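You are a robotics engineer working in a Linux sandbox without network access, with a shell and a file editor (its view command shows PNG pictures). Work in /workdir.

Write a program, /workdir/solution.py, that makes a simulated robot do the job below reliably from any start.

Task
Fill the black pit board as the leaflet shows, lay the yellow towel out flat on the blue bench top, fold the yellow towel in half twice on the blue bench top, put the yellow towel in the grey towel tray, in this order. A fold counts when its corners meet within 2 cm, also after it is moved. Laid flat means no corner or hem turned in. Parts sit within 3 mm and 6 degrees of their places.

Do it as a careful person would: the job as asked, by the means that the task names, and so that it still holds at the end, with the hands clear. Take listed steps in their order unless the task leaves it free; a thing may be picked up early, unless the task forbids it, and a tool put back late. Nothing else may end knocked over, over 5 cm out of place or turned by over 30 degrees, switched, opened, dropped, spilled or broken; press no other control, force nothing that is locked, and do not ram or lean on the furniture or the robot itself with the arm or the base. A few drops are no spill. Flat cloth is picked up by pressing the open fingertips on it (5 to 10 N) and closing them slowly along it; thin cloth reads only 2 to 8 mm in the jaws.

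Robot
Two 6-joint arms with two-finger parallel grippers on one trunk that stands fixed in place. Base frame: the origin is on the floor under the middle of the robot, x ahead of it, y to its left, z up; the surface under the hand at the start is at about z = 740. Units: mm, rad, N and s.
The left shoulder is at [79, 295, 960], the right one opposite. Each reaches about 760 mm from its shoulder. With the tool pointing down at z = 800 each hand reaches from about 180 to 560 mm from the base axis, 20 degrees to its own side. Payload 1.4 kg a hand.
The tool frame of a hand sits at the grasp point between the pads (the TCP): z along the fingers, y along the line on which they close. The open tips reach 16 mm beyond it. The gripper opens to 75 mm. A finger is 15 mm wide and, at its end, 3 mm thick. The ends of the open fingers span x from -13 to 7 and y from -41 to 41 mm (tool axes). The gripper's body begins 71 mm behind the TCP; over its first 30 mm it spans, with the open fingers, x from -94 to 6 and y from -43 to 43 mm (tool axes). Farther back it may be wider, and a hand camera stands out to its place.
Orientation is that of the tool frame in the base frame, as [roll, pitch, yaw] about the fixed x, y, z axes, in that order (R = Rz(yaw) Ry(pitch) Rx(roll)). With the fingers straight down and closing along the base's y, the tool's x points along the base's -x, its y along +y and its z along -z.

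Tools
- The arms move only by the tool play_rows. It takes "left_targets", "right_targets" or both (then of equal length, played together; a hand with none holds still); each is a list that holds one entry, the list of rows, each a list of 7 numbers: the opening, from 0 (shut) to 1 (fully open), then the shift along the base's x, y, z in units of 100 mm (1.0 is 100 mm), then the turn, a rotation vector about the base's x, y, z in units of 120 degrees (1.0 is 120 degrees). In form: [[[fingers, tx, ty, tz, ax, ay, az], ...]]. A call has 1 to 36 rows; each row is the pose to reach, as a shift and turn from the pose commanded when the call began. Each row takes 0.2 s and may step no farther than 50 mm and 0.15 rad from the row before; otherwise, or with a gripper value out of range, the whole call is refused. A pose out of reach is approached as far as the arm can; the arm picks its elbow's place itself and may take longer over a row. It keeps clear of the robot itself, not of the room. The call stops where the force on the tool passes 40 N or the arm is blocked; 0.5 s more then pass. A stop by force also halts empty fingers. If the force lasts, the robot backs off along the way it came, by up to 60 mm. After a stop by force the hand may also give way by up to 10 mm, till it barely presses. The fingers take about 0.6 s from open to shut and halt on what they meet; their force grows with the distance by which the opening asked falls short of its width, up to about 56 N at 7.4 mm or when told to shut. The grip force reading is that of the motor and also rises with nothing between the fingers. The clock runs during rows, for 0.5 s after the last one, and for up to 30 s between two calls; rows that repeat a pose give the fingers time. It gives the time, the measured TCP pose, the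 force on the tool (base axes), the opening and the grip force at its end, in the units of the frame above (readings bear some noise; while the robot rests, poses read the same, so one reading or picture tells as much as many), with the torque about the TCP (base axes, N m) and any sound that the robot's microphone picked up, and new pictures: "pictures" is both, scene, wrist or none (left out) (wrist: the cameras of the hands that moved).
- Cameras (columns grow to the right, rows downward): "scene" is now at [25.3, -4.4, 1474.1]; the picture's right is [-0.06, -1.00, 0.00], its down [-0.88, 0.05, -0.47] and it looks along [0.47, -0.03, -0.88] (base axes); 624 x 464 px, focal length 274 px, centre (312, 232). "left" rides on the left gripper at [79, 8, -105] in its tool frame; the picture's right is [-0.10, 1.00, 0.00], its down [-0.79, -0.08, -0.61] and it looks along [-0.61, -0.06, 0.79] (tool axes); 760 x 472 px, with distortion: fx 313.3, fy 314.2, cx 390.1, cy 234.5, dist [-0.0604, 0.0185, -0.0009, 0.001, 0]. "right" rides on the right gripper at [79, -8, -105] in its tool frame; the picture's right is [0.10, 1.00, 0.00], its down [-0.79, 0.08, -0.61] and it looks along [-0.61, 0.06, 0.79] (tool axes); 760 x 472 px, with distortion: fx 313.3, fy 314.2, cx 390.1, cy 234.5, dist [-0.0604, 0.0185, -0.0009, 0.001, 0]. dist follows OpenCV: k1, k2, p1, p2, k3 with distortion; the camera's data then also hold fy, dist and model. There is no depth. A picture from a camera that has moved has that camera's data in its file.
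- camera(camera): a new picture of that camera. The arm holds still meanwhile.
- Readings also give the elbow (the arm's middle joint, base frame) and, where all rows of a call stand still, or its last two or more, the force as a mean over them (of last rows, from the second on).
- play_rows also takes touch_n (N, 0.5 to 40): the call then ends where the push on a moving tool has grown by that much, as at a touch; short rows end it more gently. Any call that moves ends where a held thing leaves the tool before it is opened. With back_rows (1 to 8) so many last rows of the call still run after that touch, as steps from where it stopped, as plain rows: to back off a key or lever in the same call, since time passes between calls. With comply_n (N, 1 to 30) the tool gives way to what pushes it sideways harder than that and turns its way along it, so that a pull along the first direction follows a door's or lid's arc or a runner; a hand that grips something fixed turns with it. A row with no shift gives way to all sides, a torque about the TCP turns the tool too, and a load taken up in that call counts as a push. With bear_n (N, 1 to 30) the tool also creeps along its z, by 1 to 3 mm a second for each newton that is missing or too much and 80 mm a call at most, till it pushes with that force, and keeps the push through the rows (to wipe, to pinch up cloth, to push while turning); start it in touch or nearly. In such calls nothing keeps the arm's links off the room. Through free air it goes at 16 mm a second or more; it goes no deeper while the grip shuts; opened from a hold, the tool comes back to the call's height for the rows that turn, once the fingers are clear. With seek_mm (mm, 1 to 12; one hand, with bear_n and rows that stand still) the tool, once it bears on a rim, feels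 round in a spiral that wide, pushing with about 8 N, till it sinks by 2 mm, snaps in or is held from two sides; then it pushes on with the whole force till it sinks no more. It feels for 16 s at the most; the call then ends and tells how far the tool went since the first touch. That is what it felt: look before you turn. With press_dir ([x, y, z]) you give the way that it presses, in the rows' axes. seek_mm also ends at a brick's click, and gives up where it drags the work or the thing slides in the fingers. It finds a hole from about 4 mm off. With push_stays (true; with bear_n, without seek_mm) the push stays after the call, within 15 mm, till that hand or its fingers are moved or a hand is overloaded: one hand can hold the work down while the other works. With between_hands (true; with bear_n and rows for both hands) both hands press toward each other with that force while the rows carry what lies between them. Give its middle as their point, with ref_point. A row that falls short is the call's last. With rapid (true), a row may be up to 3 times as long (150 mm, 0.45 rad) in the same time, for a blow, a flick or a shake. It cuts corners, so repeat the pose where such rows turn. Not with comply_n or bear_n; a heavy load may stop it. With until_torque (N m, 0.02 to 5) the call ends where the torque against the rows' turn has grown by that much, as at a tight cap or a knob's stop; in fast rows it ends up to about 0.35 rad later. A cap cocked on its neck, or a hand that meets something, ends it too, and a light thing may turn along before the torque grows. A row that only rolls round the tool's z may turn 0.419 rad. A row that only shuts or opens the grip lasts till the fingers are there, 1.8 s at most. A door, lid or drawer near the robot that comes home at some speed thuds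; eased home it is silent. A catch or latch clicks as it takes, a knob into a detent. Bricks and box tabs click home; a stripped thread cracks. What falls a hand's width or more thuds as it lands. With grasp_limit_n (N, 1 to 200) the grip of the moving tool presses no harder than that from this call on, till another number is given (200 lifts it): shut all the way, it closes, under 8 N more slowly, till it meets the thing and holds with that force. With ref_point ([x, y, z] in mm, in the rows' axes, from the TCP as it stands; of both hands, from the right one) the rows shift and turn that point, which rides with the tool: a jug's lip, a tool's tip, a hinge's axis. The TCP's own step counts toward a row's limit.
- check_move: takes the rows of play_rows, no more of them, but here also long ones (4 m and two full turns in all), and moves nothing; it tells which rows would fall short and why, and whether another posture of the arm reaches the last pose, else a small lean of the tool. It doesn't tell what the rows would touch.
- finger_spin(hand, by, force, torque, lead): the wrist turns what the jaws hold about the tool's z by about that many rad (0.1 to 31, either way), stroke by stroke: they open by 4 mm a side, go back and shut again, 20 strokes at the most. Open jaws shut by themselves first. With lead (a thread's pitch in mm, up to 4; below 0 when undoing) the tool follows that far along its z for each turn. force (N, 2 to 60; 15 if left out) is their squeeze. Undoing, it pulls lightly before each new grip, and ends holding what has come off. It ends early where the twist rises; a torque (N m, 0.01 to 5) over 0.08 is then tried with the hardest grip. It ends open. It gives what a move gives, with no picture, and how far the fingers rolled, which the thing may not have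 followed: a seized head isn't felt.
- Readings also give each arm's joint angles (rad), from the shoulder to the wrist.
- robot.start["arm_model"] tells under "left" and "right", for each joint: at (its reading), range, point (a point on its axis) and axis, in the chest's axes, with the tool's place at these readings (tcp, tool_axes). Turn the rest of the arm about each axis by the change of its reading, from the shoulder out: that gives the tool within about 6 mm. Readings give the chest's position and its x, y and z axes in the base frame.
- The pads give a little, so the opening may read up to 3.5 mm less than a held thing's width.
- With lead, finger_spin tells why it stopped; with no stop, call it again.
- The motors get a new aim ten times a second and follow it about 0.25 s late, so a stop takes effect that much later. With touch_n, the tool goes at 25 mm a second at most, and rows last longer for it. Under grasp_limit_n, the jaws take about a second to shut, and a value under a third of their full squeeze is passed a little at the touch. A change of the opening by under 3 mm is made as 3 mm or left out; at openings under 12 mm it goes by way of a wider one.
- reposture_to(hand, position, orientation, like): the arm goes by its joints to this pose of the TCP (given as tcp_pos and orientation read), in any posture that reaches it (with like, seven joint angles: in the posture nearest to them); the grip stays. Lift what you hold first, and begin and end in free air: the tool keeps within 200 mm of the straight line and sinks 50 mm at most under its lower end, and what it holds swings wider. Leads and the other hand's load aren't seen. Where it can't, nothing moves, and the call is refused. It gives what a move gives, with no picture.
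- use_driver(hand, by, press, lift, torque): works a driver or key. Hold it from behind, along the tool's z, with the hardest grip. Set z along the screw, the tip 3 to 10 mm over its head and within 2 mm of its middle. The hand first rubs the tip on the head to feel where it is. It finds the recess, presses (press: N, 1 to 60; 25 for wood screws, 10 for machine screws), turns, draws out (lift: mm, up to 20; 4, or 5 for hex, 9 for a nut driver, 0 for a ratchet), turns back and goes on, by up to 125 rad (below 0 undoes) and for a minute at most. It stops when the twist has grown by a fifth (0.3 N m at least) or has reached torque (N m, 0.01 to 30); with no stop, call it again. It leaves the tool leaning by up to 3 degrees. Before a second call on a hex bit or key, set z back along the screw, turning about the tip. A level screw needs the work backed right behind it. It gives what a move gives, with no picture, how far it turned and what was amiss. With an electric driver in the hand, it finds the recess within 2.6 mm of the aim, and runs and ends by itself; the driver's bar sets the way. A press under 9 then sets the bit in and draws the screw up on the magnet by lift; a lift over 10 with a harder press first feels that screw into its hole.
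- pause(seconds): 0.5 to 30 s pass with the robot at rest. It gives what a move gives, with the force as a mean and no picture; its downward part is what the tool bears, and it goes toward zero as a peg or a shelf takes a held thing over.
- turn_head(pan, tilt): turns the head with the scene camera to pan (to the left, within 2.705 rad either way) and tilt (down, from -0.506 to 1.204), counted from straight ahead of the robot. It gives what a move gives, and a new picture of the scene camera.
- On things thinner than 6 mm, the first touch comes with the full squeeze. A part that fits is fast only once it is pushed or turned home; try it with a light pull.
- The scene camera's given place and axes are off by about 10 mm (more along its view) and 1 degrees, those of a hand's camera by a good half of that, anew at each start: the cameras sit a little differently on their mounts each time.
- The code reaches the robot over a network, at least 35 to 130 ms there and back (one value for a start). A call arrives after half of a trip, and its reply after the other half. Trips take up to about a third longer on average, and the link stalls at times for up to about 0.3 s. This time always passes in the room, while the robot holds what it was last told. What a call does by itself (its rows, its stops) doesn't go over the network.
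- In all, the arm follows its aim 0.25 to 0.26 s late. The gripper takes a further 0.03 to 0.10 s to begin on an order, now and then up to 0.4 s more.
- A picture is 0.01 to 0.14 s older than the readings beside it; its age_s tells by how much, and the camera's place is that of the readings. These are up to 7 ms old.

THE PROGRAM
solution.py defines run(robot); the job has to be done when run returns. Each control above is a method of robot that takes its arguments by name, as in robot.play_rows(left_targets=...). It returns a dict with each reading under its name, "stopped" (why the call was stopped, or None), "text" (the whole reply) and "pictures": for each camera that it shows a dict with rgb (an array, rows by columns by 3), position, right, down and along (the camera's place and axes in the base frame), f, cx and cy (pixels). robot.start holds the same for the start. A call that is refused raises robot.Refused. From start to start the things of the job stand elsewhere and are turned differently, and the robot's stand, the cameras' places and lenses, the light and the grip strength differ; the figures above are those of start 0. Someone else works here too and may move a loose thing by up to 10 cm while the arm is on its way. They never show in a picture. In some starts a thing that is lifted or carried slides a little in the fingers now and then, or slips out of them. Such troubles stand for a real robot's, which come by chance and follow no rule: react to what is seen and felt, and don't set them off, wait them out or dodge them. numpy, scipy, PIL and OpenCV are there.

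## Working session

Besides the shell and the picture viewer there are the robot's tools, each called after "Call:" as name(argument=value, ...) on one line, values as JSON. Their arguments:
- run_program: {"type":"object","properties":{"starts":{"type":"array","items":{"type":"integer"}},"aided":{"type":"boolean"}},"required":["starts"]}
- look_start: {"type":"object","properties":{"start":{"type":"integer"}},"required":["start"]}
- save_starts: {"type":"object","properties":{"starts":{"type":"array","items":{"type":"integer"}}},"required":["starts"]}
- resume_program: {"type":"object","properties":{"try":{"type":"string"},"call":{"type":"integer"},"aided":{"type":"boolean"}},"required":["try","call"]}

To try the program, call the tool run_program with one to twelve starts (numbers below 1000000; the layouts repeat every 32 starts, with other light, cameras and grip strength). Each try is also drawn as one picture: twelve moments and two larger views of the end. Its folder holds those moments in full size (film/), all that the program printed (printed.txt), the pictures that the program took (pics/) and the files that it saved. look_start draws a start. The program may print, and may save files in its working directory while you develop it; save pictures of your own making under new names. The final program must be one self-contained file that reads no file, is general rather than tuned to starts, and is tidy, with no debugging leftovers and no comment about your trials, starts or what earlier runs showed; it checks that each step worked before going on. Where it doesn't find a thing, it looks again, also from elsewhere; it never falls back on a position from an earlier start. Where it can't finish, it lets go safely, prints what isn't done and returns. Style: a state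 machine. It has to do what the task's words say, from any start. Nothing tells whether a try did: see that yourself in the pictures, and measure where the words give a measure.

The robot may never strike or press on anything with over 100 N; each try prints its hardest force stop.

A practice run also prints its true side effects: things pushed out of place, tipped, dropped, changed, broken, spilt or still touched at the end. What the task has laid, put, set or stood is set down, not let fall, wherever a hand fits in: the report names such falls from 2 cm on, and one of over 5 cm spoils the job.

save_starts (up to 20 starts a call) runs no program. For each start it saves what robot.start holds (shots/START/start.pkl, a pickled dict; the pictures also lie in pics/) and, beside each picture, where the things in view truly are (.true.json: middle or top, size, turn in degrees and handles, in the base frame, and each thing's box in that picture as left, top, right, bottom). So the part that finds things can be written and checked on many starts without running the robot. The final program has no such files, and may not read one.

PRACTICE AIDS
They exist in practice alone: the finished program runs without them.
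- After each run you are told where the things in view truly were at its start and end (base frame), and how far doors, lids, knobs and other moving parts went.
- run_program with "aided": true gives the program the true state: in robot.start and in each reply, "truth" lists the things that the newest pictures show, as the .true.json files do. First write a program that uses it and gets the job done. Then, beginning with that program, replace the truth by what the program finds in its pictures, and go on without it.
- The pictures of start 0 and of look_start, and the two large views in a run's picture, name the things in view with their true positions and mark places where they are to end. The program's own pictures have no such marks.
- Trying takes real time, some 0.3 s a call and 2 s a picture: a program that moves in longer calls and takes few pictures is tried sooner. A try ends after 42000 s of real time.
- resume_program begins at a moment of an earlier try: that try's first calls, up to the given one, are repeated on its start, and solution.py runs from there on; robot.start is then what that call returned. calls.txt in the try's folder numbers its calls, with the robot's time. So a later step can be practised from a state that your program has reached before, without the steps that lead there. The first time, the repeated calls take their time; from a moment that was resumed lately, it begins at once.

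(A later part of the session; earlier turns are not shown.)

```bash
cd /workdir; cat src/30_vision.py src/40_models.py
```

```text
# ---------------------------------------------------------------- pictures and outline fitting


def tone(rgb):
    """Brightness and two colour ratios on a log scale, so that contrasts outlast the light."""
    log = np.log(np.asarray(rgb, np.float32) + 10)
    return np.stack([0.6 * log.mean(-1), log[..., 0] - log[..., 1], log[..., 2] - log[..., 1]], -1)


class Solid:
    """A convex piece of a thing. With no colour it only hides what lies behind it."""

    def __init__(self, points, colour=None, traced=True):
        points = np.array(points, float)
        hull = ConvexHull(points)
        self.points = points[hull.vertices]
        self.planes = np.unique(hull.equations.round(5), axis=0)
        self.low, self.high = self.points.min(0), self.points.max(0)
        self.centre = (self.low + self.high) / 2
        self.radius = norm(self.points - self.centre, axis=1).max()
        self.tone = np.full(3, np.nan) if colour is None else tone(colour)
        self.traced = traced and colour is not None

    def depth(self, origin, rays):
        """How far each unit ray runs till it meets the piece."""
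        depth = np.full(len(rays), np.inf)
        middle = self.centre - origin
        near = np.flatnonzero(middle @ middle - (rays @ middle) ** 2 < self.radius**2)
        if len(near):
            slope = rays[near] @ self.planes[:, :3].T
            reach = -(self.planes[:, :3] @ origin + self.planes[:, 3]) / np.where(slope == 0, 1e-12, slope)
            enter = np.where(slope < 0, reach, -np.inf).max(1)
            leave = np.where(slope >= 0, reach, np.inf).min(1)
            depth[near] = np.where((enter < leave) & (leave > 0), enter, np.inf)
        return depth


def rings(profile, sides, at=(0, 0), turn=0.0):
    a = turn + np.arange(sides) * 2 * math.pi / sides
    return np.vstack([np.c_[at[0] + r * np.cos(a), at[1] + r * np.sin(a), np.full(sides, z)] for r, z in profile])


def turned(profile, colour, at=(0, 0), sides=36, traced=True):
    """An upright round piece from (radius, height) pairs."""
    return Solid(rings(profile, sides, at), colour, traced)


def block(xs, ys, zs, colour=None, traced=True):
    return Solid(list(itertools.product(xs, ys, zs)), colour, traced)


def moved(solid, T):
    result = copy.copy(solid)
    result.points, result.centre = apply(T, solid.points), apply(T, solid.centre)
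    result.low, result.high = result.points.min(0), result.points.max(0)
    result.planes = solid.planes @ inv(T)
    return result


def first_hit(things, origin, rays):
    """Distance to, identity of and tone of what each ray meets among (solids, pose) pairs."""
    depth = np.full(len(rays), np.inf)
    which = np.zeros(len(rays), np.int64)
    tones = np.full((len(rays), 3), np.nan)
    for solids, T in things:
        start, along = (origin - T[:3, 3]) @ T[:3, :3], rays @ T[:3, :3]
        for solid in solids:
            d = solid.depth(start, along)
            nearer = d < depth
            depth[nearer], which[nearer], tones[nearer] = d[nearer], id(solid), solid.tone
    return depth, which, tones


class View:
    """A picture, the pose of its camera, and the known things that it shows."""

    def __init__(self, picture, T, things=()):
        self.rgb = picture["rgb"].astype(np.float32)
        self.tones = tone(cv2.GaussianBlur(self.rgb, (0, 0), 0.7))
        self.size = np.array(self.rgb.shape[1::-1])
        self.focal = np.array([picture["f"], picture.get("fy", picture["f"])])
        self.centre = np.array([picture["cx"], picture["cy"]]) - 0.5
        self.dist = np.array(picture.get("dist", np.zeros(5)), float)
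        self.T = T
        self.things = list(things)

    @property
    def eye(self):
        return self.T[:3, 3]

    def among(self, things):
        """The same view with more known things in it."""
        view = copy.copy(self)
        view.things = self.things + list(things)
        return view

    def pixels(self, local):
        """Pixels of points given in the camera's axes."""
        xy = local[..., :2] / np.maximum(local[..., 2:], 1e-3)
        x, y = xy[..., 0], xy[..., 1]
        r2 = np.minimum(x * x + y * y, 3.0)
        k1, k2, p1, p2, k3 = self.dist
        bend = 1 + r2 * (k1 + r2 * (k2 + r2 * k3))
        u = x * bend + 2 * p1 * x * y + p2 * (r2 + 2 * x * x)
        v = y * bend + 2 * p2 * x * y + p1 * (r2 + 2 * y * y)
        return np.stack([u, v], -1) * self.focal + self.centre

    def project(self, points):
        return self.pixels((np.asarray(points, float) - self.eye) @ self.T[:3, :3])

    def rays(self, uv):
        flat = ((np.asarray(uv, float) - self.centre) / self.focal).reshape(-1, 1, 2)
        xy = cv2.undistortPoints(flat, np.eye(3), self.dist).reshape(-1, 2)
        return (unit(np.c_[xy, np.ones(len(xy))]) @ self.T[:3, :3].T).reshape(np.shape(uv)[:-1] + (3,))

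    def on_plane(self, uv, z):
        rays = self.rays(uv)
        return self.eye + rays * (z - self.eye[2]) / np.minimum(rays[..., 2:], -1e-3)

    def shows(self, uv, rim=3):
        return ((uv > rim) & (uv < self.size - 1 - rim)).all(-1)

    def sample(self, image, uv):
        return cv2.remap(image, uv.astype(np.float32), None, cv2.INTER_LINEAR, borderMode=cv2.BORDER_REPLICATE)


class Outline:
    """Points on the visible rims of a thing, with their normals and the contrast expected there."""

    def __init__(self, view, solids, T, spacing=3.5, behind=None, clear=2.0):
        to_camera = inv(view.T) @ T
        points, outward, owner = [np.zeros((0, 3))], [np.zeros((0, 2))], [np.zeros(0, np.int64)]
        for solid in solids:
            local = apply(to_camera, solid.points)
            if not solid.traced or local[:, 2].min() < 8:
                continue
            flat = local[:, :2] / local[:, 2:] * view.focal[0]
            ring = cv2.convexHull(flat.astype(np.float32), returnPoints=False).ravel()
            ring = np.r_[ring, ring[0]]
            steps = np.diff(flat[ring], axis=0)
            run = np.r_[0, np.cumsum(norm(steps, axis=1))]
            s = np.arange(spacing / 2, run[-1], max(spacing, run[-1] / 300))
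            k = np.searchsorted(run, s, "right") - 1
            share = ((s - run[k]) / (run[k + 1] - run[k]))[:, None]
            points.append(solid.points[ring[k]] * (1 - share) + solid.points[ring[k + 1]] * share)
            outward.append(unit(steps[k])[:, ::-1] * [1, -1])
            owner.append(np.full(len(s), id(solid)))
        points, outward, owner = np.vstack(points), np.vstack(outward), np.concatenate(owner)
        local = apply(to_camera, points)
        shown = view.shows(view.pixels(local), 5)
        points, outward, owner, local = points[shown], outward[shown], owner[shown], local[shown]
        aside = np.c_[outward, np.zeros(len(local))] * local[:, 2:] / view.focal[0]
        rays = unit(np.vstack([local - aside, local + aside, local + clear * aside])) @ view.T[:3, :3].T
        depth, which, tones = first_hit(view.things + [(solids, T)], view.eye, rays)
        if behind is not None:
            tones[np.isinf(depth)] = tone(behind)
        inner, outer, beyond = tones.reshape(3, -1, 3)
        good = (which[: len(owner)] == owner) & (norm(inner - outer, axis=1) > 0.1) & ~np.isnan(beyond[:, 0])
        good &= depth.reshape(3, -1)[1] > norm(local, axis=1) - 6
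        self.points, self.owner, self.contrast = points[good], owner[good], (inner - outer)[good]
        self.uv = view.pixels(local[good])
        along = view.pixels((local + aside[:, [1, 0, 2]] * [1, -1, 0])[good]) - self.uv
        self.normal = unit(along)[:, ::-1] * [-1, 1]

    def search(self, view, reach):
        """For each point, how far along its normal the expected contrast lies, and how clear it is."""
        if not len(self.uv):
            return np.zeros(0), np.zeros(0)
        s = np.arange(-reach - 3, reach + 3.01, 0.5)
        line = self.uv[:, None] + s[:, None] * self.normal[:, None]
        size = norm(self.contrast, axis=1)
        profile = np.einsum("nsc,nc->ns", view.sample(view.tones, line), self.contrast / size[:, None])
        drop = (profile[:, :-6] - profile[:, 6:]) / np.minimum(size, 0.7)[:, None]
        peak = (drop[:, 3:-3] >= drop[:, 2:-4]) & (drop[:, 3:-3] > drop[:, 4:-2])
        strength = np.tanh(2.5 * drop[:, 3:-3]) * peak
        best = (strength * np.exp(-0.5 * (s[6:-6] / reach) ** 2)).argmax(1)
        found, clarity = s[6:-6][best], strength[np.arange(len(best)), best]
        fine = np.arange(-3, 3.01, 0.5)
        for _ in range(2):
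            rgb = view.sample(view.rgb, self.uv[:, None] + (found[:, None] + fine)[..., None] * self.normal[:, None])
            slope = np.einsum("nsc,nc->ns", -np.diff(rgb, axis=1), unit(rgb[:, 2] - rgb[:, -3]))
            weight = np.maximum(slope, 0) ** 2 * np.exp(-0.5 * ((fine[1:] - 0.25) / 2) ** 2) + 1e-9
            found = found + weight @ (fine[1:] - 0.25) / weight.sum(1)
        return found, np.where(clarity > 0.3, clarity, 0)


def slopes(view, blur):
    """Half-size maps of the tones' slopes along columns and rows, with their size evened out."""
    small = cv2.GaussianBlur(cv2.pyrDown(view.tones), (0, 0), 0.7)
    both = np.dstack([cv2.Sobel(small, -1, 1, 0), cv2.Sobel(small, -1, 0, 1)]) / 8
    both /= norm(both, axis=2, keepdims=True) + 0.04
    return cv2.GaussianBlur(both, (0, 0), blur)


def slide(view, solids, guesses, reach, behind=None, blur=1.0):
    """Slide the outline of each guessed pose over the picture; (score, pose) pairs, the best first."""
    r = int(reach / 2) + 1
    padded = np.pad(slopes(view, blur), ((r, r), (r, r), (0, 0)))
    grid = np.mgrid[-r : r + 1, -r : r + 1]
    fade = 1 - 0.15 * (grid**2).sum(0) / r**2
    results = []
    for T in guesses:
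        outline = Outline(view, solids, T, 3.0, behind)
        if len(outline.uv) < 12:
            continue
        score = np.zeros((2 * r + 1, 2 * r + 1), np.float32)
        wanted = -(outline.normal[:, :, None] * unit(outline.contrast)[:, None]).reshape(-1, 6).astype(np.float32)
        picks = np.unique(np.linspace(0, len(wanted) - 1, 220).astype(int))
        for (u, v), w in zip((outline.uv[picks] / 2).round().astype(int), wanted[picks]):
            score += padded[v : v + 2 * r + 1, u : u + 2 * r + 1] @ w
        v, u = np.unravel_index((score * fade).argmax(), score.shape)
        middle = apply(T, outline.points.mean(0))
        before, after = unit(middle - view.eye), view.rays(view.project(middle) + 2.0 * np.array([u - r, v - r]))
        swing = pose(view.eye) @ pose(R=rotm(np.cross(before, after))) @ pose(-view.eye)
        results.append((score[v, u] * fade[v, u] / (len(picks) + 10), swing @ T))
    return sorted(results, key=lambda result: -result[0])


class Fit:
    """The pose of a thing that best explains its outlines in some views.

    The prior is a pose and the spread, in its own axes, of three shifts (mm) and turns (degrees).
    """

    def __init__(self, views, solids, T, spread, prior=None, reaches=(8, 5, 3, 2, 2), behind=None):
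        prior = T if prior is None else prior
        stiffness = np.diag(1 / (np.array(spread) * [1, 1, 1, rad(1), rad(1), rad(1)]) ** 2)
        self.T, self.share, self.count, self.cov, self.edges = T, 0.0, 0, inv(stiffness), []
        for reach in reaches:
            self.edges = []
            for view in views:
                outline = Outline(view, solids, self.T, behind=behind)
                found, clarity = outline.search(view, reach)
                self.edges.append((view, outline, outline.uv + found[:, None] * outline.normal, clarity))
            clarity = np.concatenate([edge[3] for edge in self.edges])
            if (clarity > 0).sum() < 8:
                self.share = 0.0
                return
            for _ in range(3):
                miss = self.misses(self.T)
                steps = np.diag([0.01, 0.01, 0.01, 1e-4, 1e-4, 1e-4])
                J = np.array([(self.misses(nudged(self.T, d)) - miss) / d.sum() for d in steps]).T
                weight = clarity / (1 + (miss / (0.3 * reach)) ** 2) ** 2
                information = (J.T * weight) @ J + stiffness
                pull = J.T @ (weight * miss) - stiffness @ offset(self.T, prior)
                self.T = nudged(self.T, -np.linalg.solve(information, pull))
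            agree = (abs(self.misses(self.T)) < 1.2) & (clarity > 0)
            self.share, self.count, self.cov = agree.mean(), int(agree.sum()), inv(information)

    def misses(self, T):
        parts = [((v.project(apply(T, o.points)) - uv) * o.normal).sum(1) for v, o, uv, _ in self.edges]
        return np.concatenate(parts)


# ---------------------------------------------------------------- the things and their shapes

BENCH_BLUE, BLACK, IVORY = (100, 120, 146), (42, 42, 42), (195, 190, 178)
RED, BLUE = (160, 35, 32), (38, 68, 135)
ORANGE, GREEN, GREY, YELLOW = (200, 90, 20), (35, 105, 45), (165, 165, 165), (190, 155, 45)
STEEL, WHITE, PAPER, TRAY_GREY = (160, 155, 150), (225, 218, 210), (180, 176, 170), (118, 116, 112)
MIRRORED, ANY_BACKDROP = (85, 95, 110), (130, 130, 140)

CAMERA_MOUNT = {
    "left": pose([79.2, 7.7, -104.3], rotm([-0.4964, -0.5474, 1.6017])),
    "right": pose([79.2, -7.7, -103.8], rotm([-0.5335, -0.4838, 1.4152])),
}


def finger_pieces(colour):
    knee = [[7.3, 6.7, -12.2], [7.3, 1.0, -12.2], [-21.0, 0.2, -2.4], [-17.0, 4.2, -2.4]]
    tip = [[6.5, 2.5, 15.8], [5.4, 0.1, 16.4], [-5.2, 0.0, 15.8], [-5.2, 1.5, 15.8]]
    root = [[8.3, 20.6, -48.0], [-43.0, 1.8, -27.2], [8.3, 22, -55], [8.3, 2, -55], [-56, 3, -55], [-56, 20, -55]]
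    return {s: [Solid(np.array(knee + end) * [1, s, 1], colour) for end in (tip, root)] for s in (1, -1)}


FINGER_MASKS = finger_pieces(None)
FINGERS = finger_pieces(BLACK)
PALM = [block((-94, 10), (-75, 75), (-90, -46))]


def gripper(T, width, fingers=FINGER_MASKS):
    """The gripper at tool pose T as (solids, pose) pairs."""
    return [(PALM, T)] + [(fingers[s], T @ pose([0, s * width / 2, 0])) for s in (1, -1)]


PLATE, PEG_TOP, WIDE_PEG_TOP, TUBE_TOP = 14.0, 38.5, 30.5, 46.0


def board_solids():
    rims = ((0.75, 2), (0, 4), (0, 12), (1.5, PLATE))
    plate = [[i * (118 - b), j * (74 - b), z] for b, z in rims for i in (-1, 1) for j in (-1, 1)]
    solids = [Solid(plate, BLACK), turned([(17.8, PLATE), (17.8, 28), (15.3, WIDE_PEG_TOP)], IVORY, (0, -38))]
    for x, colour in ((-84, RED), (84, BLUE)):
        for y in (-40, 40):
            solids.append(turned([(27, PLATE), (27, PLATE + 0.2)], colour, (x, y)))
            solids.append(turned([(12, PLATE), (12, 36), (9.5, PEG_TOP)], IVORY, (x, y)))
    tubes = ((-38, ORANGE), (0, GREEN), (38, GREY))
    return solids + [turned([(12, PLATE), (12, TUBE_TOP)], colour, (x, 42)) for x, colour in tubes]


def nut_solids(colour):
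    """A flange and a hexagon whose flats face the nut's x."""
    corners = rings([(20.9, 5), (20.9, 17.3)], 6, turn=rad(30))
    return [turned([(23, 0), (23, 5)], colour), Solid(np.vstack([corners, rings([(17.5, 20)], 36)]), colour)]


def socket_solids():
    return [
        turned([(25, 0), (25, 27)], MIRRORED, traced=False),
        turned([(24.9, 27), (24.9, 27.3)], STEEL),
        turned([(16, 27.3), (16, 42)], STEEL),
        block((-6.3, 6.3), (-6.3, 6.3), (42, 42.2), (20, 20, 20)),
    ]


def marker_solids():
    barrel = turned([(6.4, 0), (7.4, 1.5), (7.4, 88.3)], ORANGE, sides=24)
    return [barrel, turned([(7.9, 88.3), (7.9, 124), (6.4, 126)], WHITE, sides=24)]


def valve_tool_solids():
    handle = turned([(5.2, 0), (6.7, 2), (6.7, 59), (4.7, 62)], GREEN, sides=24)
    return [handle, turned([(1.8, 62), (1.8, 90)], STEEL, sides=12)]


def tester_solids():
    head = turned([(6.5, 107.7), (8.6, 114), (8.6, 121), (5, 126.5), (2, 128)], BLACK, sides=24)
    return [turned([(5.9, 0), (5.9, 107.7)], STEEL, sides=24), head]


def tray_solids():
    def slab(bottom, top):
        return np.vstack([rings([(9, bottom), (9, top)], 16, (i * 104, j * 99)) for i in (-1, 1) for j in (-1, 1)])

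    return [Solid(slab(0, 24.5), MIRRORED, traced=False), Solid(slab(24.5, 25), TRAY_GREY)]


def leaflet_solids():
    """A sheet that leans back over its foot; its x points away from the reader."""
    sheet = [[x + d, y, z] for x, z in ((-96.5, 0), (43.5, 265)) for y in (-210, 210) for d in (0, 3)]
    return [Solid(sheet, PAPER), block((-93, 96.5), (-210, 210), (0, 2), PAPER)]


BENCH_TOP = [block((-350, 350), (-650, 650), (-0.5, 0), BENCH_BLUE)]
WALLS = [block((350, 450), (-2000, 2000), (-700, 1500)), block((-1500, 450), (650, 750), (-700, 1500))]
PLATFORM = [block((-300, 176), (-440, 440), (798, 870)), block((-300, 120), (-200, 200), (0, 798))]
HEAD_POLE = [block((-90, 60), (-60, 60), (860, 1520))]


class Thing:
    """A rigid thing, and its pose once it has been seen.

    At rest it has the pose `lying` on the bench, turned any way; it looks the same after a turn by `period`.
    """

    def __init__(self, name, solids, period=360, lying=pose()):
        self.name, self.solids, self.period, self.lying = name, solids, rad(period), lying
        self.T = None
        points = apply(lying, np.vstack([solid.points for solid in solids]))
        self.radius, self.height = norm(points[:, :2], axis=1).max(), points[:, 2].max()

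    def at(self, p, turn):
        return pose(at_height(p, BENCH), rz(turn)) @ self.lying

    def spot(self, T=None):
        """Where it rests and how it is turned."""
        foot = (self.T if T is None else T) @ inv(self.lying)
        return at_height(foot[:3, 3], BENCH), bearing(foot[:3, 0])

    def middle(self, T=None):
        return apply((self.T if T is None else T) @ inv(self.lying), [0, 0, self.height / 2])


class Ring(Thing):
    """A nut or the socket: it goes over a peg and is held from above, clear of its flange."""

    def __init__(self, name, solids, period, width, flange, pegs, peg_top):
        super().__init__(name, solids, period)
        self.width, self.flange, self.depth, self.clear = width, flange, peg_top - PLATE, 50
        self.seats, self.seat = [np.array([x, y, PLATE]) for x, y in pegs], None
        centres = rings([(self.radius - 10, 10), (width / 2 - 8, self.height - 10)], 8)
        self.balls = np.c_[centres, np.full(16, 10)]


class Pen(Thing):
    """A tool that stands in a tube; its z runs from its lower to its upper end, past two places to hold it."""

    def __init__(self, name, solids, width, grips, tube):
        self.length = max(solid.high[2] for solid in solids)
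        super().__init__(name, solids, 360, pose([-self.length / 2, 0, width / 2], ry(rad(90))))
        self.width, self.grips, self.depth = width, grips, TUBE_TOP - PLATE
        self.clear = self.length - grips[1] + 22
        self.seats, self.seat = [np.array([tube, 42, PLATE])], None
        self.balls = np.array([[0, 0, z, width / 2] for z in np.linspace(width / 2, self.length - 6, 12)])


def kit():
    """The loose parts in the order of the leaflet."""
    nuts = [
        Ring(f"{name} wheel nut", nut_solids(colour), 60, 36, 5, [(x, -40), (x, 40)], PEG_TOP)
        for name, colour, x in (("red", RED, -84), ("blue", BLUE, 84))
        for _ in range(2)
    ]
    return nuts + [
        Ring("socket", socket_solids(), 90, 32, 27.3, [(0, -38)], WIDE_PEG_TOP),
        Pen("valve tool", valve_tool_solids(), 13, (14, 51), 0),
        Pen("paint marker", marker_solids(), 15, (28, 72), -38),
        Pen("pressure tester", tester_solids(), 12, (28, 68), 38),
    ]
```

```bash
cd /workdir; cat src/45_finding.py src/50_arms.py
```

```text
# ---------------------------------------------------------------- finding things on the bench

TONE_WEIGHTS = np.array([0.7, 1.0, 1.0], np.float32)


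def unhidden(view, things):
    """The mask of the pixels in which none of the things stands before the bench."""
    v, u = np.mgrid[1 : view.size[1] : 3, 1 : view.size[0] : 3]
    rays = view.rays(np.dstack([u, v])).reshape(-1, 3)
    free = (np.isinf(first_hit(things, view.eye, rays)[0]) & (rays[:, 2] < -0.2)).reshape(u.shape)
    free = cv2.erode(free.astype(np.float32), np.ones((3, 3)))
    return cv2.resize(free, tuple(view.size), interpolation=cv2.INTER_LINEAR)


def bench_tone(view, free):
    """The tone of the bench top in this picture."""
    grid = np.mgrid[300:820:8, -460:420:8, 0:1].reshape(3, -1).T + [0, 0, BENCH]
    uv = view.project(grid)
    uv = uv[view.shows(uv) & ((grid - view.eye) @ view.T[:3, 2] > 30)].round().astype(int)
    tones = view.tones[uv[:, 1], uv[:, 0]][free[uv[:, 1], uv[:, 0]] > 0.5]
    blueness = tones[:, 2] - tones[:, 1]
    if len(tones) < 50:
        return tone(BENCH_BLUE)
    return np.median(tones[abs(blueness - np.percentile(blueness, 85)) < 0.06], axis=0)


class Plan:
    """What a picture shows of a level rectangle, seen from straight above: x runs down the rows, y along them."""

    def __init__(self, view, low, high, z, cell):
        self.low, self.z, self.cell = np.array(low[:2], float), z, cell
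        x, y = np.mgrid[low[0] : high[0] : cell, low[1] : high[1] : cell]
        self.points = np.dstack([x, y, np.full(x.shape, z)])
        self.uv = view.project(self.points)
        self.seen = view.shows(self.uv, 1) & ((self.points - view.eye) @ view.T[:3, 2] > 30)
        self.view = view

    def of(self, image):
        return self.view.sample(image, self.uv)

    def point(self, row, column):
        return np.r_[self.low + self.cell * np.array([row, column]), self.z]


def stencil(thing, turn, cell):
    """How a thing differs from the bench when seen from above, and the cells that count."""
    n = int(thing.radius / cell) + 4
    x, y = np.mgrid[-n : n + 1, -n : n + 1] * cell
    eye = np.array([0, 0, BENCH + 5000])
    rays = unit(np.dstack([x, y, np.full(x.shape, BENCH)]).reshape(-1, 3) - eye)
    tones = first_hit([(thing.solids, thing.at([0, 0], turn))], eye, rays)[2].reshape(x.shape + (3,))
    window = cv2.dilate((~np.isnan(tones[..., 0])).astype(np.float32), np.ones((5, 5)))
    difference = np.nan_to_num(tones - tone(BENCH_BLUE)).astype(np.float32) * TONE_WEIGHTS
    return cv2.GaussianBlur(difference, (0, 0), 0.8), window


def likely_spots(view, thing, free, low, high, count=4):
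    """Resting poses at which the colours match a thing's; (score, pose) pairs, the best first."""
    cell = 6.0 if thing.radius > 100 else 3.0
    rim = thing.radius + 5 * cell
    plan = Plan(view, np.array(low[:2]) - rim, np.array(high[:2]) + rim, BENCH + thing.height / 2, cell)
    towel = cv2.dilate(cv2.erode(yellow(view).astype(np.float32), np.ones((5, 5))), np.ones((11, 11)))
    valid = (plan.of(free * (towel < 0.5)) > 0.5) * plan.seen.astype(np.float32)
    found = (plan.of(view.tones) - bench_tone(view, free)).astype(np.float32) * TONE_WEIGHTS * valid[..., None]
    power = (found**2).sum(2)
    turns = [0.0] if thing.radius < 30 else np.arange(0, thing.period - 0.01, rad(10))
    scores = []
    for turn in turns:
        wanted, window = stencil(thing, turn, cell)
        own = (wanted**2).sum(2)
        common = cv2.matchTemplate(found, wanted, cv2.TM_CCORR)
        total = cv2.matchTemplate(np.dstack([power, valid]), np.dstack([window, own]), cv2.TM_CCORR)
        scores.append(2 * common / (total + 0.3 * own.sum()))
    best, which = np.max(scores, axis=0), np.argmax(scores, axis=0)
    half, spots = len(window) // 2, []
    for _ in range(count):
        row, column = np.unravel_index(best.argmax(), best.shape)
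        if best[row, column] > 0.25:
            spots.append((best[row, column], thing.at(plan.point(row + half, column + half), turns[which[row, column]])))
        cv2.circle(best, (int(column), int(row)), int(min(thing.radius * 1.5, 50) / cell), 0, -1)
    return spots


def resting_fit(view, thing, T, give=1.0):
    """Fit a thing that rests on the bench near T; give scales how far the picture's pose may be off."""
    spread = np.array([15, 15, 2 * give, 0.7 * give, 0.7 * give, 15])
    if isinstance(thing, Pen):
        spread = np.array([2 * give, 15, 15, 15, 1.5, 0.5])
    place, turn = thing.spot(T)
    turns = np.radians([-4, 0, 4, 176, 180, 184] if isinstance(thing, Pen) else [-4, 0, 4])
    if isinstance(thing, Ring):
        turns = np.arange(0, thing.period - 0.01, rad(15))
    reach = min(60, (32 if isinstance(thing, Pen) else 14) * view.focal[0] / norm(place - view.eye))
    guesses = slide(view, thing.solids, [thing.at(place, turn + t) for t in turns], reach, BENCH_BLUE)
    fits = []
    for _, guess in guesses[:3] or [(0, T)]:
        middle = view.on_plane(view.project(thing.middle(guess)), BENCH + thing.height / 2)
        start = thing.at(middle, thing.spot(guess)[1])
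        fits.append(Fit([view], thing.solids, start, spread, reaches=(6, 4, 3, 2), behind=BENCH_BLUE))
    return max(fits, key=lambda fit: fit.share)


def yellow(view):
    """How much each pixel looks like the towel, from 0 to 1."""
    red, blue = view.tones[..., 1], view.tones[..., 2]
    return np.clip((-blue - 0.35) / 0.4, 0, 1) * (red > -0.15) * (red < 0.2 - 0.3 * blue)


def towel_outline(view, free, z=BENCH + 4):
    """The rim of the largest yellow patch, as points at height z."""
    mask = cv2.morphologyEx((yellow(view) * free > 0.5).astype(np.uint8), cv2.MORPH_OPEN, np.ones((3, 3)))
    rims = cv2.findContours(mask, cv2.RETR_EXTERNAL, cv2.CHAIN_APPROX_NONE)[0]
    rims = [view.on_plane(rim[:, 0], z) for rim in rims if len(rim) > 20]
    rim = max(rims, key=area, default=None)
    return rim if rim is not None and area(rim) > 4000 else None


def area(polygon):
    return cv2.contourArea(polygon[:, :2].astype(np.float32))


class Scene:
    """What is known of the bench and the things on it."""

    def __init__(self):
        self.bench, self.leaflet = Thing("bench", BENCH_TOP), Thing("leaflet", leaflet_solids())
        self.board, self.tray = Thing("pit board", board_solids()), Thing("tray", tray_solids(), 180)
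        self.heap, self.parts = None, kit()

    def seated(self):
        return [part for part in self.parts if part.seat is not None]

    def things(self, *but):
        """All that has been seen, as (solids, pose) pairs."""
        for part in self.seated():
            part.T = self.board.T @ part.seat
        known = [self.board, self.tray, self.leaflet, self.heap, *self.parts]
        return [(PLATFORM, pose())] + [(t.solids, t.T) for t in known if t and t.T is not None and t not in but]

    def obstacles(self, *but):
        return self.things(*but) + [(HEAD_POLE, pose())] + ([] if self.bench.T is None else [(WALLS, self.bench.T)])

    def bounds(self):
        return self.bench.T[:2, 3] - BENCH_HALF, self.bench.T[:2, 3] + BENCH_HALF

    def open_bench(self, view, *but):
        """The mask of the pixels that should show bare bench."""
        free = unhidden(view, view.things + self.things(*but))
        v, u = np.mgrid[1 : view.size[1] : 3, 1 : view.size[0] : 3]
        on_top = (abs(view.on_plane(np.dstack([u, v]), BENCH) - self.bench.T[:3, 3])[..., :2] < BENCH_HALF).all(2)
        return free * cv2.resize(cv2.erode(on_top.astype(np.float32), np.ones((3, 3))), tuple(view.size))

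    def find_bench(self, view):
        """Find the bench top; gives the view's pose, set right by that level rectangle."""
        view = view.among(self.things())
        free = unhidden(view, view.things)
        blue = norm((view.tones - bench_tone(view, free))[..., 1:], axis=2) < 0.13
        mask = cv2.morphologyEx((blue & (free > 0.5)).astype(np.uint8), cv2.MORPH_OPEN, np.ones((5, 5)))
        rim = max(cv2.findContours(mask, cv2.RETR_EXTERNAL, cv2.CHAIN_APPROX_NONE)[0], key=len, default=[])
        if len(rim) < 400:
            raise Trouble("the bench top is not to be seen")
        hull, cut = cv2.convexHull(rim), cv2.erode(free, np.ones((21, 21))) < 0.5
        outer = [p for p in rim[:, 0].tolist() if cv2.pointPolygonTest(hull, p, True) < 1.5 and not cut[p[1], p[0]]]
        rays, seen = view.rays(outer), view.on_plane(rim[:, 0], BENCH)
        guess = pose([seen[:, 0].max() - BENCH_HALF[0], (seen[:, 1].max() + seen[:, 1].min()) / 2, BENCH])

        def misses(d):
            T = nudged(guess, d)
            eye, along = apply(inv(T), view.eye), rays @ T[:3, :3]
            outside = (abs(eye - along * eye[2] / along[:, 2:])[:, :2] - BENCH_HALF).max(1)
            return np.r_[outside / 3, d[2] / 10, d[3:] / rad(0.5)]

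        rough = nudged(guess, least_squares(misses, np.zeros(6), loss="soft_l1", x_scale="jac").x)
        fit = Fit([view], BENCH_TOP, rough, [5, 5, 5, 0.3, 0.3, 0.3], reaches=(3, 2), behind=(120, 120, 120))
        if fit.share < 0.4:
            raise Trouble("the bench's edges are unclear")
        self.bench.T = pose(at_height(fit.T[:3, 3], BENCH))
        return self.bench.T @ inv(fit.T) @ view.T

    def find(self, view, thing, near=None, within=130, least=0.6):
        """Look for a resting thing in a view, all over the bench or near a point; gives its outline's fit."""
        but = [thing, *self.seated()] if thing is self.board else [thing]
        low, high = self.bounds() if near is None else (near[:2] - within, near[:2] + within)
        spots = likely_spots(view, thing, self.open_bench(view, *but), low, high, 3)
        if near is not None:
            spots.sort(key=lambda spot: norm(thing.spot(spot[1])[0] - near) / 400 - spot[0])
        for _, T in spots:
            fit = resting_fit(view.among(self.things(*but)), thing, T)
            if fit.share > least and fit.count > 20:
                return fit
        return None

    def find_leaflet(self, view):
        view, solids = view.among(self.things(self.leaflet)), self.leaflet.solids
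        behind = self.board.spot()[0] + [250, 0, 0]
        guesses = [pose(behind + [0, y, 0], rz(rad(turn))) for y in (-160, 0, 160) for turn in (-8, 0, 8)]
        fit = resting_fit(view, self.leaflet, slide(view, solids, guesses, 50, BENCH_BLUE)[0][1])
        if fit.share < 0.4:
            raise Trouble("the leaflet is not to be seen")
        self.leaflet.T = fit.T

    def find_heap(self, view):
        """Note where the crumpled towel is in the way."""
        rim = towel_outline(view, self.open_bench(view, self.heap, self.tray), BENCH + 15)
        self.heap = None
        if rim is not None:
            middle = at_height(rim.mean(0), BENCH)
            foot = (rim - middle) * [1, 1, 0]
            self.heap = Thing("towel", [Solid(np.vstack([0.9 * foot, 0.5 * foot + [0, 0, 65]]))])
            self.heap.T = pose(middle)

    def glimpse(self, view, parts):
        """Note the likeliest place of each part; a closer look has to confirm it."""
        for part in parts:
            part.T = None
        free, taken = self.open_bench(view), []
        spots = [(*spot, part) for part in parts for spot in likely_spots(view, part, free, *self.bounds())]
        for score, T, part in sorted(spots, key=lambda spot: -spot[0]):
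            balls = placed(T, part.balls)
            if score > 0.35 and part.T is None and all(gap_between(balls, other) > -8 for other in taken):
                part.T = T
                taken.append(balls)
# ---------------------------------------------------------------- the arms and their motion

FULL_OPENING = 75.0
JOINT_WEIGHTS = np.array([3.0, 3.0, 2.5, 1.5, 1.0, 0.8])


def finger_points():
    """Points on the left finger's skin, with its pad at y = 0."""
    points = []
    for z in (16, 10, 3, -5, -14, -24, -35, -46, -58, -70):
        edge, thin = (np.interp(-z, (-16, 2.4, 27, 55), v) for v in ((-5.5, -21, -43, -58), (2, 4.2, 10, 20)))
        thick = np.interp(-z, (-16, 12, 48), (3, 7, 22))
        shares = np.linspace(0, 1, 2 + int((8 - edge) / 14))
        points += [[edge + s * (8 - edge), thin + s * (thick - thin), z, 0] for s in shares]
        points += [[edge, 0, z, 0], [8, 0, z, 0]]
    return np.array(points, float)


FINGER_BALLS = finger_points()
HAND_BALLS = np.array(
    [[x, y, -87, 21] for x in (-78, -44, -10) for y in (-27, 0, 27)]
    + [[-44, 0, -125, 47], [-44, 0, -166, 50], [25, 0, -115, 16], [55, 0, -115, 16], [87, 0, -115, 22]],
    float,
)


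def hand_balls(width):
    finger = FINGER_BALLS + [0, width / 2, 0, 0]
    return np.vstack([finger, finger * [1, -1, 1, 1], HAND_BALLS])


def placed(T, balls):
    """Balls, given as rows of x, y, z and radius, moved by T."""
    return np.c_[apply(T, balls[:, :3]), balls[:, 3]]


def gap(balls, things, most=80.0):
    """The least distance between some balls and (solids, pose) pairs."""
    for solids, T in things:
        local = (balls[:, :3] - T[:3, 3]) @ T[:3, :3]
        low, high = (local - balls[:, 3:]).min(0), (local + balls[:, 3:]).max(0)
        for solid in solids:
            if np.maximum(low - solid.high, solid.low - high).max() < most:
                outside = (local @ solid.planes[:, :3].T + solid.planes[:, 3]).max(1)
                most = min(most, (outside - balls[:, 3]).min())
    return most


def gap_between(balls, others):
    return (cdist(balls[:, :3], others[:, :3]) - balls[:, 3:] - others[:, 3]).min()


def between(A, B, share):
    turn = rotm(share * rotvec(B[:3, :3] @ A[:3, :3].T))
    return pose(A[:3, 3] + share * (B[:3, 3] - A[:3, 3]), turn @ A[:3, :3])


def strides(A, B):
    """How many rows at full speed lie between two poses."""
    d = offset(A, B)
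    return max(norm(d[:3]) / 45, norm(d[3:]) / 0.135)


def line(A, B, steps=8):
    return [between(A, B, share) for share in np.linspace(0, 1, steps + 1)[1:]]


class Arm:
    """What an arm reads and was told, how its true pose differs from that, and what it holds."""

    def __init__(self, hand, reply):
        self.hand = hand
        self.offsets, self.sag = np.zeros(6), np.full(3, rad(0.3))
        self.mount = CAMERA_MOUNT[hand]
        self.opening, self.held, self.hold = FULL_OPENING, None, None
        self.note(reply)
        self.aim = self.read

    def note(self, reply):
        turn = Rotation.from_euler("xyz", reply[self.hand + "_orientation"]).as_matrix()
        self.read = pose(reply[self.hand + "_tcp_pos"], turn)
        self.angles = angles_for(self.hand, self.read)
        self.width = reply[self.hand + "_gripper_width"]
        self.force = np.array(reply[self.hand + "_ft_force"])

    def slack(self, angles):
        """How far the true joint angles lie from the ones that are read."""
        return self.offsets + np.r_[0, self.sag * weight_torques(angles), 0, 0]

    def true(self, read):
        angles = angles_for(self.hand, read)
        return frames(self.hand, angles + self.slack(angles))[-1]

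    def reading_at(self, T):
        angles = angles_for(self.hand, T)
        return frames(self.hand, angles - self.slack(angles - self.slack(angles)))[-1]

    @property
    def T(self):
        return self.true(self.read)

    def leeway(self, T):
        """How far the joints are from their limits at a true pose (rad)."""
        angles = angles_for(self.hand, T)
        angles = angles - self.slack(angles)
        return min((angles - LOWEST).min(), (HIGHEST - angles).min())

    def distance(self, T):
        """How far the joints have to turn to get to a pose."""
        return norm((angles_for(self.hand, T) - self.angles) * JOINT_WEIGHTS)

    def balls(self, T, width=None, loaded=True):
        """Balls that cover the arm, and what it holds, at a true pose."""
        parts = [hand_balls(max(self.width, self.opening) if width is None else width)]
        if loaded and self.held is not None:
            parts.append(placed(self.hold, self.held.balls))
        base, elbow, wrist = (F[:3, 3] for F in frames(self.hand, angles_for(self.hand, T))[:3])
        links = [[*(elbow + s * (wrist - elbow)), 55] for s in (0, 0.25, 0.5, 0.75, 1)] + [[*(base + elbow) / 2, 55]]
        return np.vstack([placed(T, np.vstack(parts)), links])


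class Rig:
    """Plays paths of true tool poses on the robot and takes its pictures."""

    def __init__(self, robot):
        self.robot = robot
        self.arms = {hand: Arm(hand, robot.start) for hand in SIDE}
        self.head_error = np.eye(4)

    def call(self, control, **arguments):
        try:
            reply = getattr(self.robot, control)(**arguments)
        except self.robot.Refused as refusal:
            raise Trouble(f"the robot refused a move: {refusal}")
        for arm in self.arms.values():
            if arm.hand + "_tcp_pos" in reply:
                arm.note(reply)
        return reply

    def play(self, paths, speed=1.0, rest=0, trust=0.0, **options):
        """Follow paths of equal length in step; tells why the robot stopped short, if it did.

        With trust 1 the rows count from where the arms were read, which takes out their lag.
        """
        nodes = {}
        if any(arm.leeway(T) < -0.15 or angles_for(arm.hand, T)[2] < 0.1 for arm in paths for T in paths[arm]):
            raise Trouble("a pose is out of reach")
        for arm, path in paths.items():
            arm.aim = between(arm.aim, arm.read, trust)
            nodes[arm] = [arm.aim] + [arm.reading_at(T) for T in path]
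        lengths = np.max([[strides(A, B) for A, B in zip(n, n[1:])] for n in nodes.values()], axis=0)
        run = np.r_[0, np.cumsum(lengths + 1e-6)]
        count = max(1, math.ceil(run[-1] / speed - 0.01))
        marks = np.linspace(0, 1, count + 1)[1:]
        if count > 2:
            marks = np.cumsum(np.r_[0.5, np.ones(count - 1), 0.5]) / count
        places = np.interp(np.r_[marks, np.ones(rest)] * run[-1], run, np.arange(len(run)))
        rows = {arm: [pose_along(n, place) for place in places] for arm, n in nodes.items()}
        for first in range(0, len(places), 36):
            stopped = self.send({arm: r[first : first + 36] for arm, r in rows.items()}, **options)
            if stopped:
                return stopped
        return None

    def send(self, rows, openings=None, **options):
        for arm, poses in rows.items():
            widths = openings[arm] if openings else [arm.opening] * len(poses)
            options[arm.hand + "_targets"] = [[as_row(arm.aim, T, w) for T, w in zip(poses, widths)]]
        stopped = self.call("play_rows", pictures="none", **options)["stopped"]
        for arm, poses in rows.items():
            arm.aim = arm.read if stopped else poses[-1]
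        return stopped

    def straight(self, goals, speed=1.0, **options):
        return self.play({arm: line(arm.true(arm.aim), T) for arm, T in goals.items()}, speed, **options)

    def settle(self, goals, within=1.0, tries=3, speed=0.5):
        """Go straight to nearby poses and correct the lag of the soft joints."""
        for _ in range(tries):
            if all(norm(offset(arm.T, T) * [1, 1, 1, 60, 60, 60]) < within for arm, T in goals.items()):
                return
            if self.play({arm: line(arm.T, T) for arm, T in goals.items()}, speed, trust=1.0):
                raise Trouble("the arm met something")

    def grip(self, openings, rows=1, **options):
        """Set the jaws, in so many even steps."""
        steps = {arm: np.linspace(arm.opening, width, rows + 1)[1:] for arm, width in openings.items()}
        for arm, width in openings.items():
            arm.opening = width
        return self.send({arm: [arm.aim] * rows for arm in openings}, steps, **options)

    def press(self, arms, force, rows, **options):
        """Creep down till the hands bear with a force; the aims are unknown until they lift again."""
        return self.send({arm: [arm.aim] * rows for arm in arms}, bear_n=force, press_dir=[0, 0, -1], **options)

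    def lift(self, arms, height):
        """Raise hands that press on something, and take the aims from where they come to rest."""
        stopped = self.play({arm: [shifted(arm.true(arm.aim), UP * height)] for arm in arms}, 0.4)
        for arm in arms:
            arm.aim = arm.read
        return stopped

    def hand_view(self, arm):
        picture = self.call("camera", camera=arm.hand)["pictures"][arm.hand]
        return View(picture, arm.T @ arm.mount, gripper(arm.T, arm.width))

    def head_view(self):
        picture = self.call("camera", camera="scene")["pictures"]["scene"]
        axes = Rotation.from_matrix(np.array([picture["right"], picture["down"], picture["along"]]).T).as_matrix()
        return View(picture, pose(picture["position"], axes) @ self.head_error)


def pose_along(nodes, place):
    k = min(int(place), len(nodes) - 2)
    return between(nodes[k], nodes[k + 1], place - k)


def as_row(start, T, width):
    turn = rotvec(T[:3, :3] @ start[:3, :3].T) / rad(120)
    return [float(v) for v in (min(1, max(0, width / FULL_OPENING)), *(T[:3, 3] - start[:3, 3]) / 100, *turn)]


def sweep(hand, A, B, steps=None):
    """The poses on the way from A to B when all joints turn evenly."""
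    a, b = angles_for(hand, A), angles_for(hand, B)
    steps = steps or max(2, math.ceil(abs(b - a) @ [16, 16, 12, 7, 5, 4]))
    return [frames(hand, a + share * (b - a))[-1] for share in np.linspace(0, 1, steps + 1)[1:]]


def parked(hand):
    """A pose in which the arm hides nothing of the bench from the head."""
    return tool([280, 300 * SIDE[hand], 1300], 0, rad(90))
```

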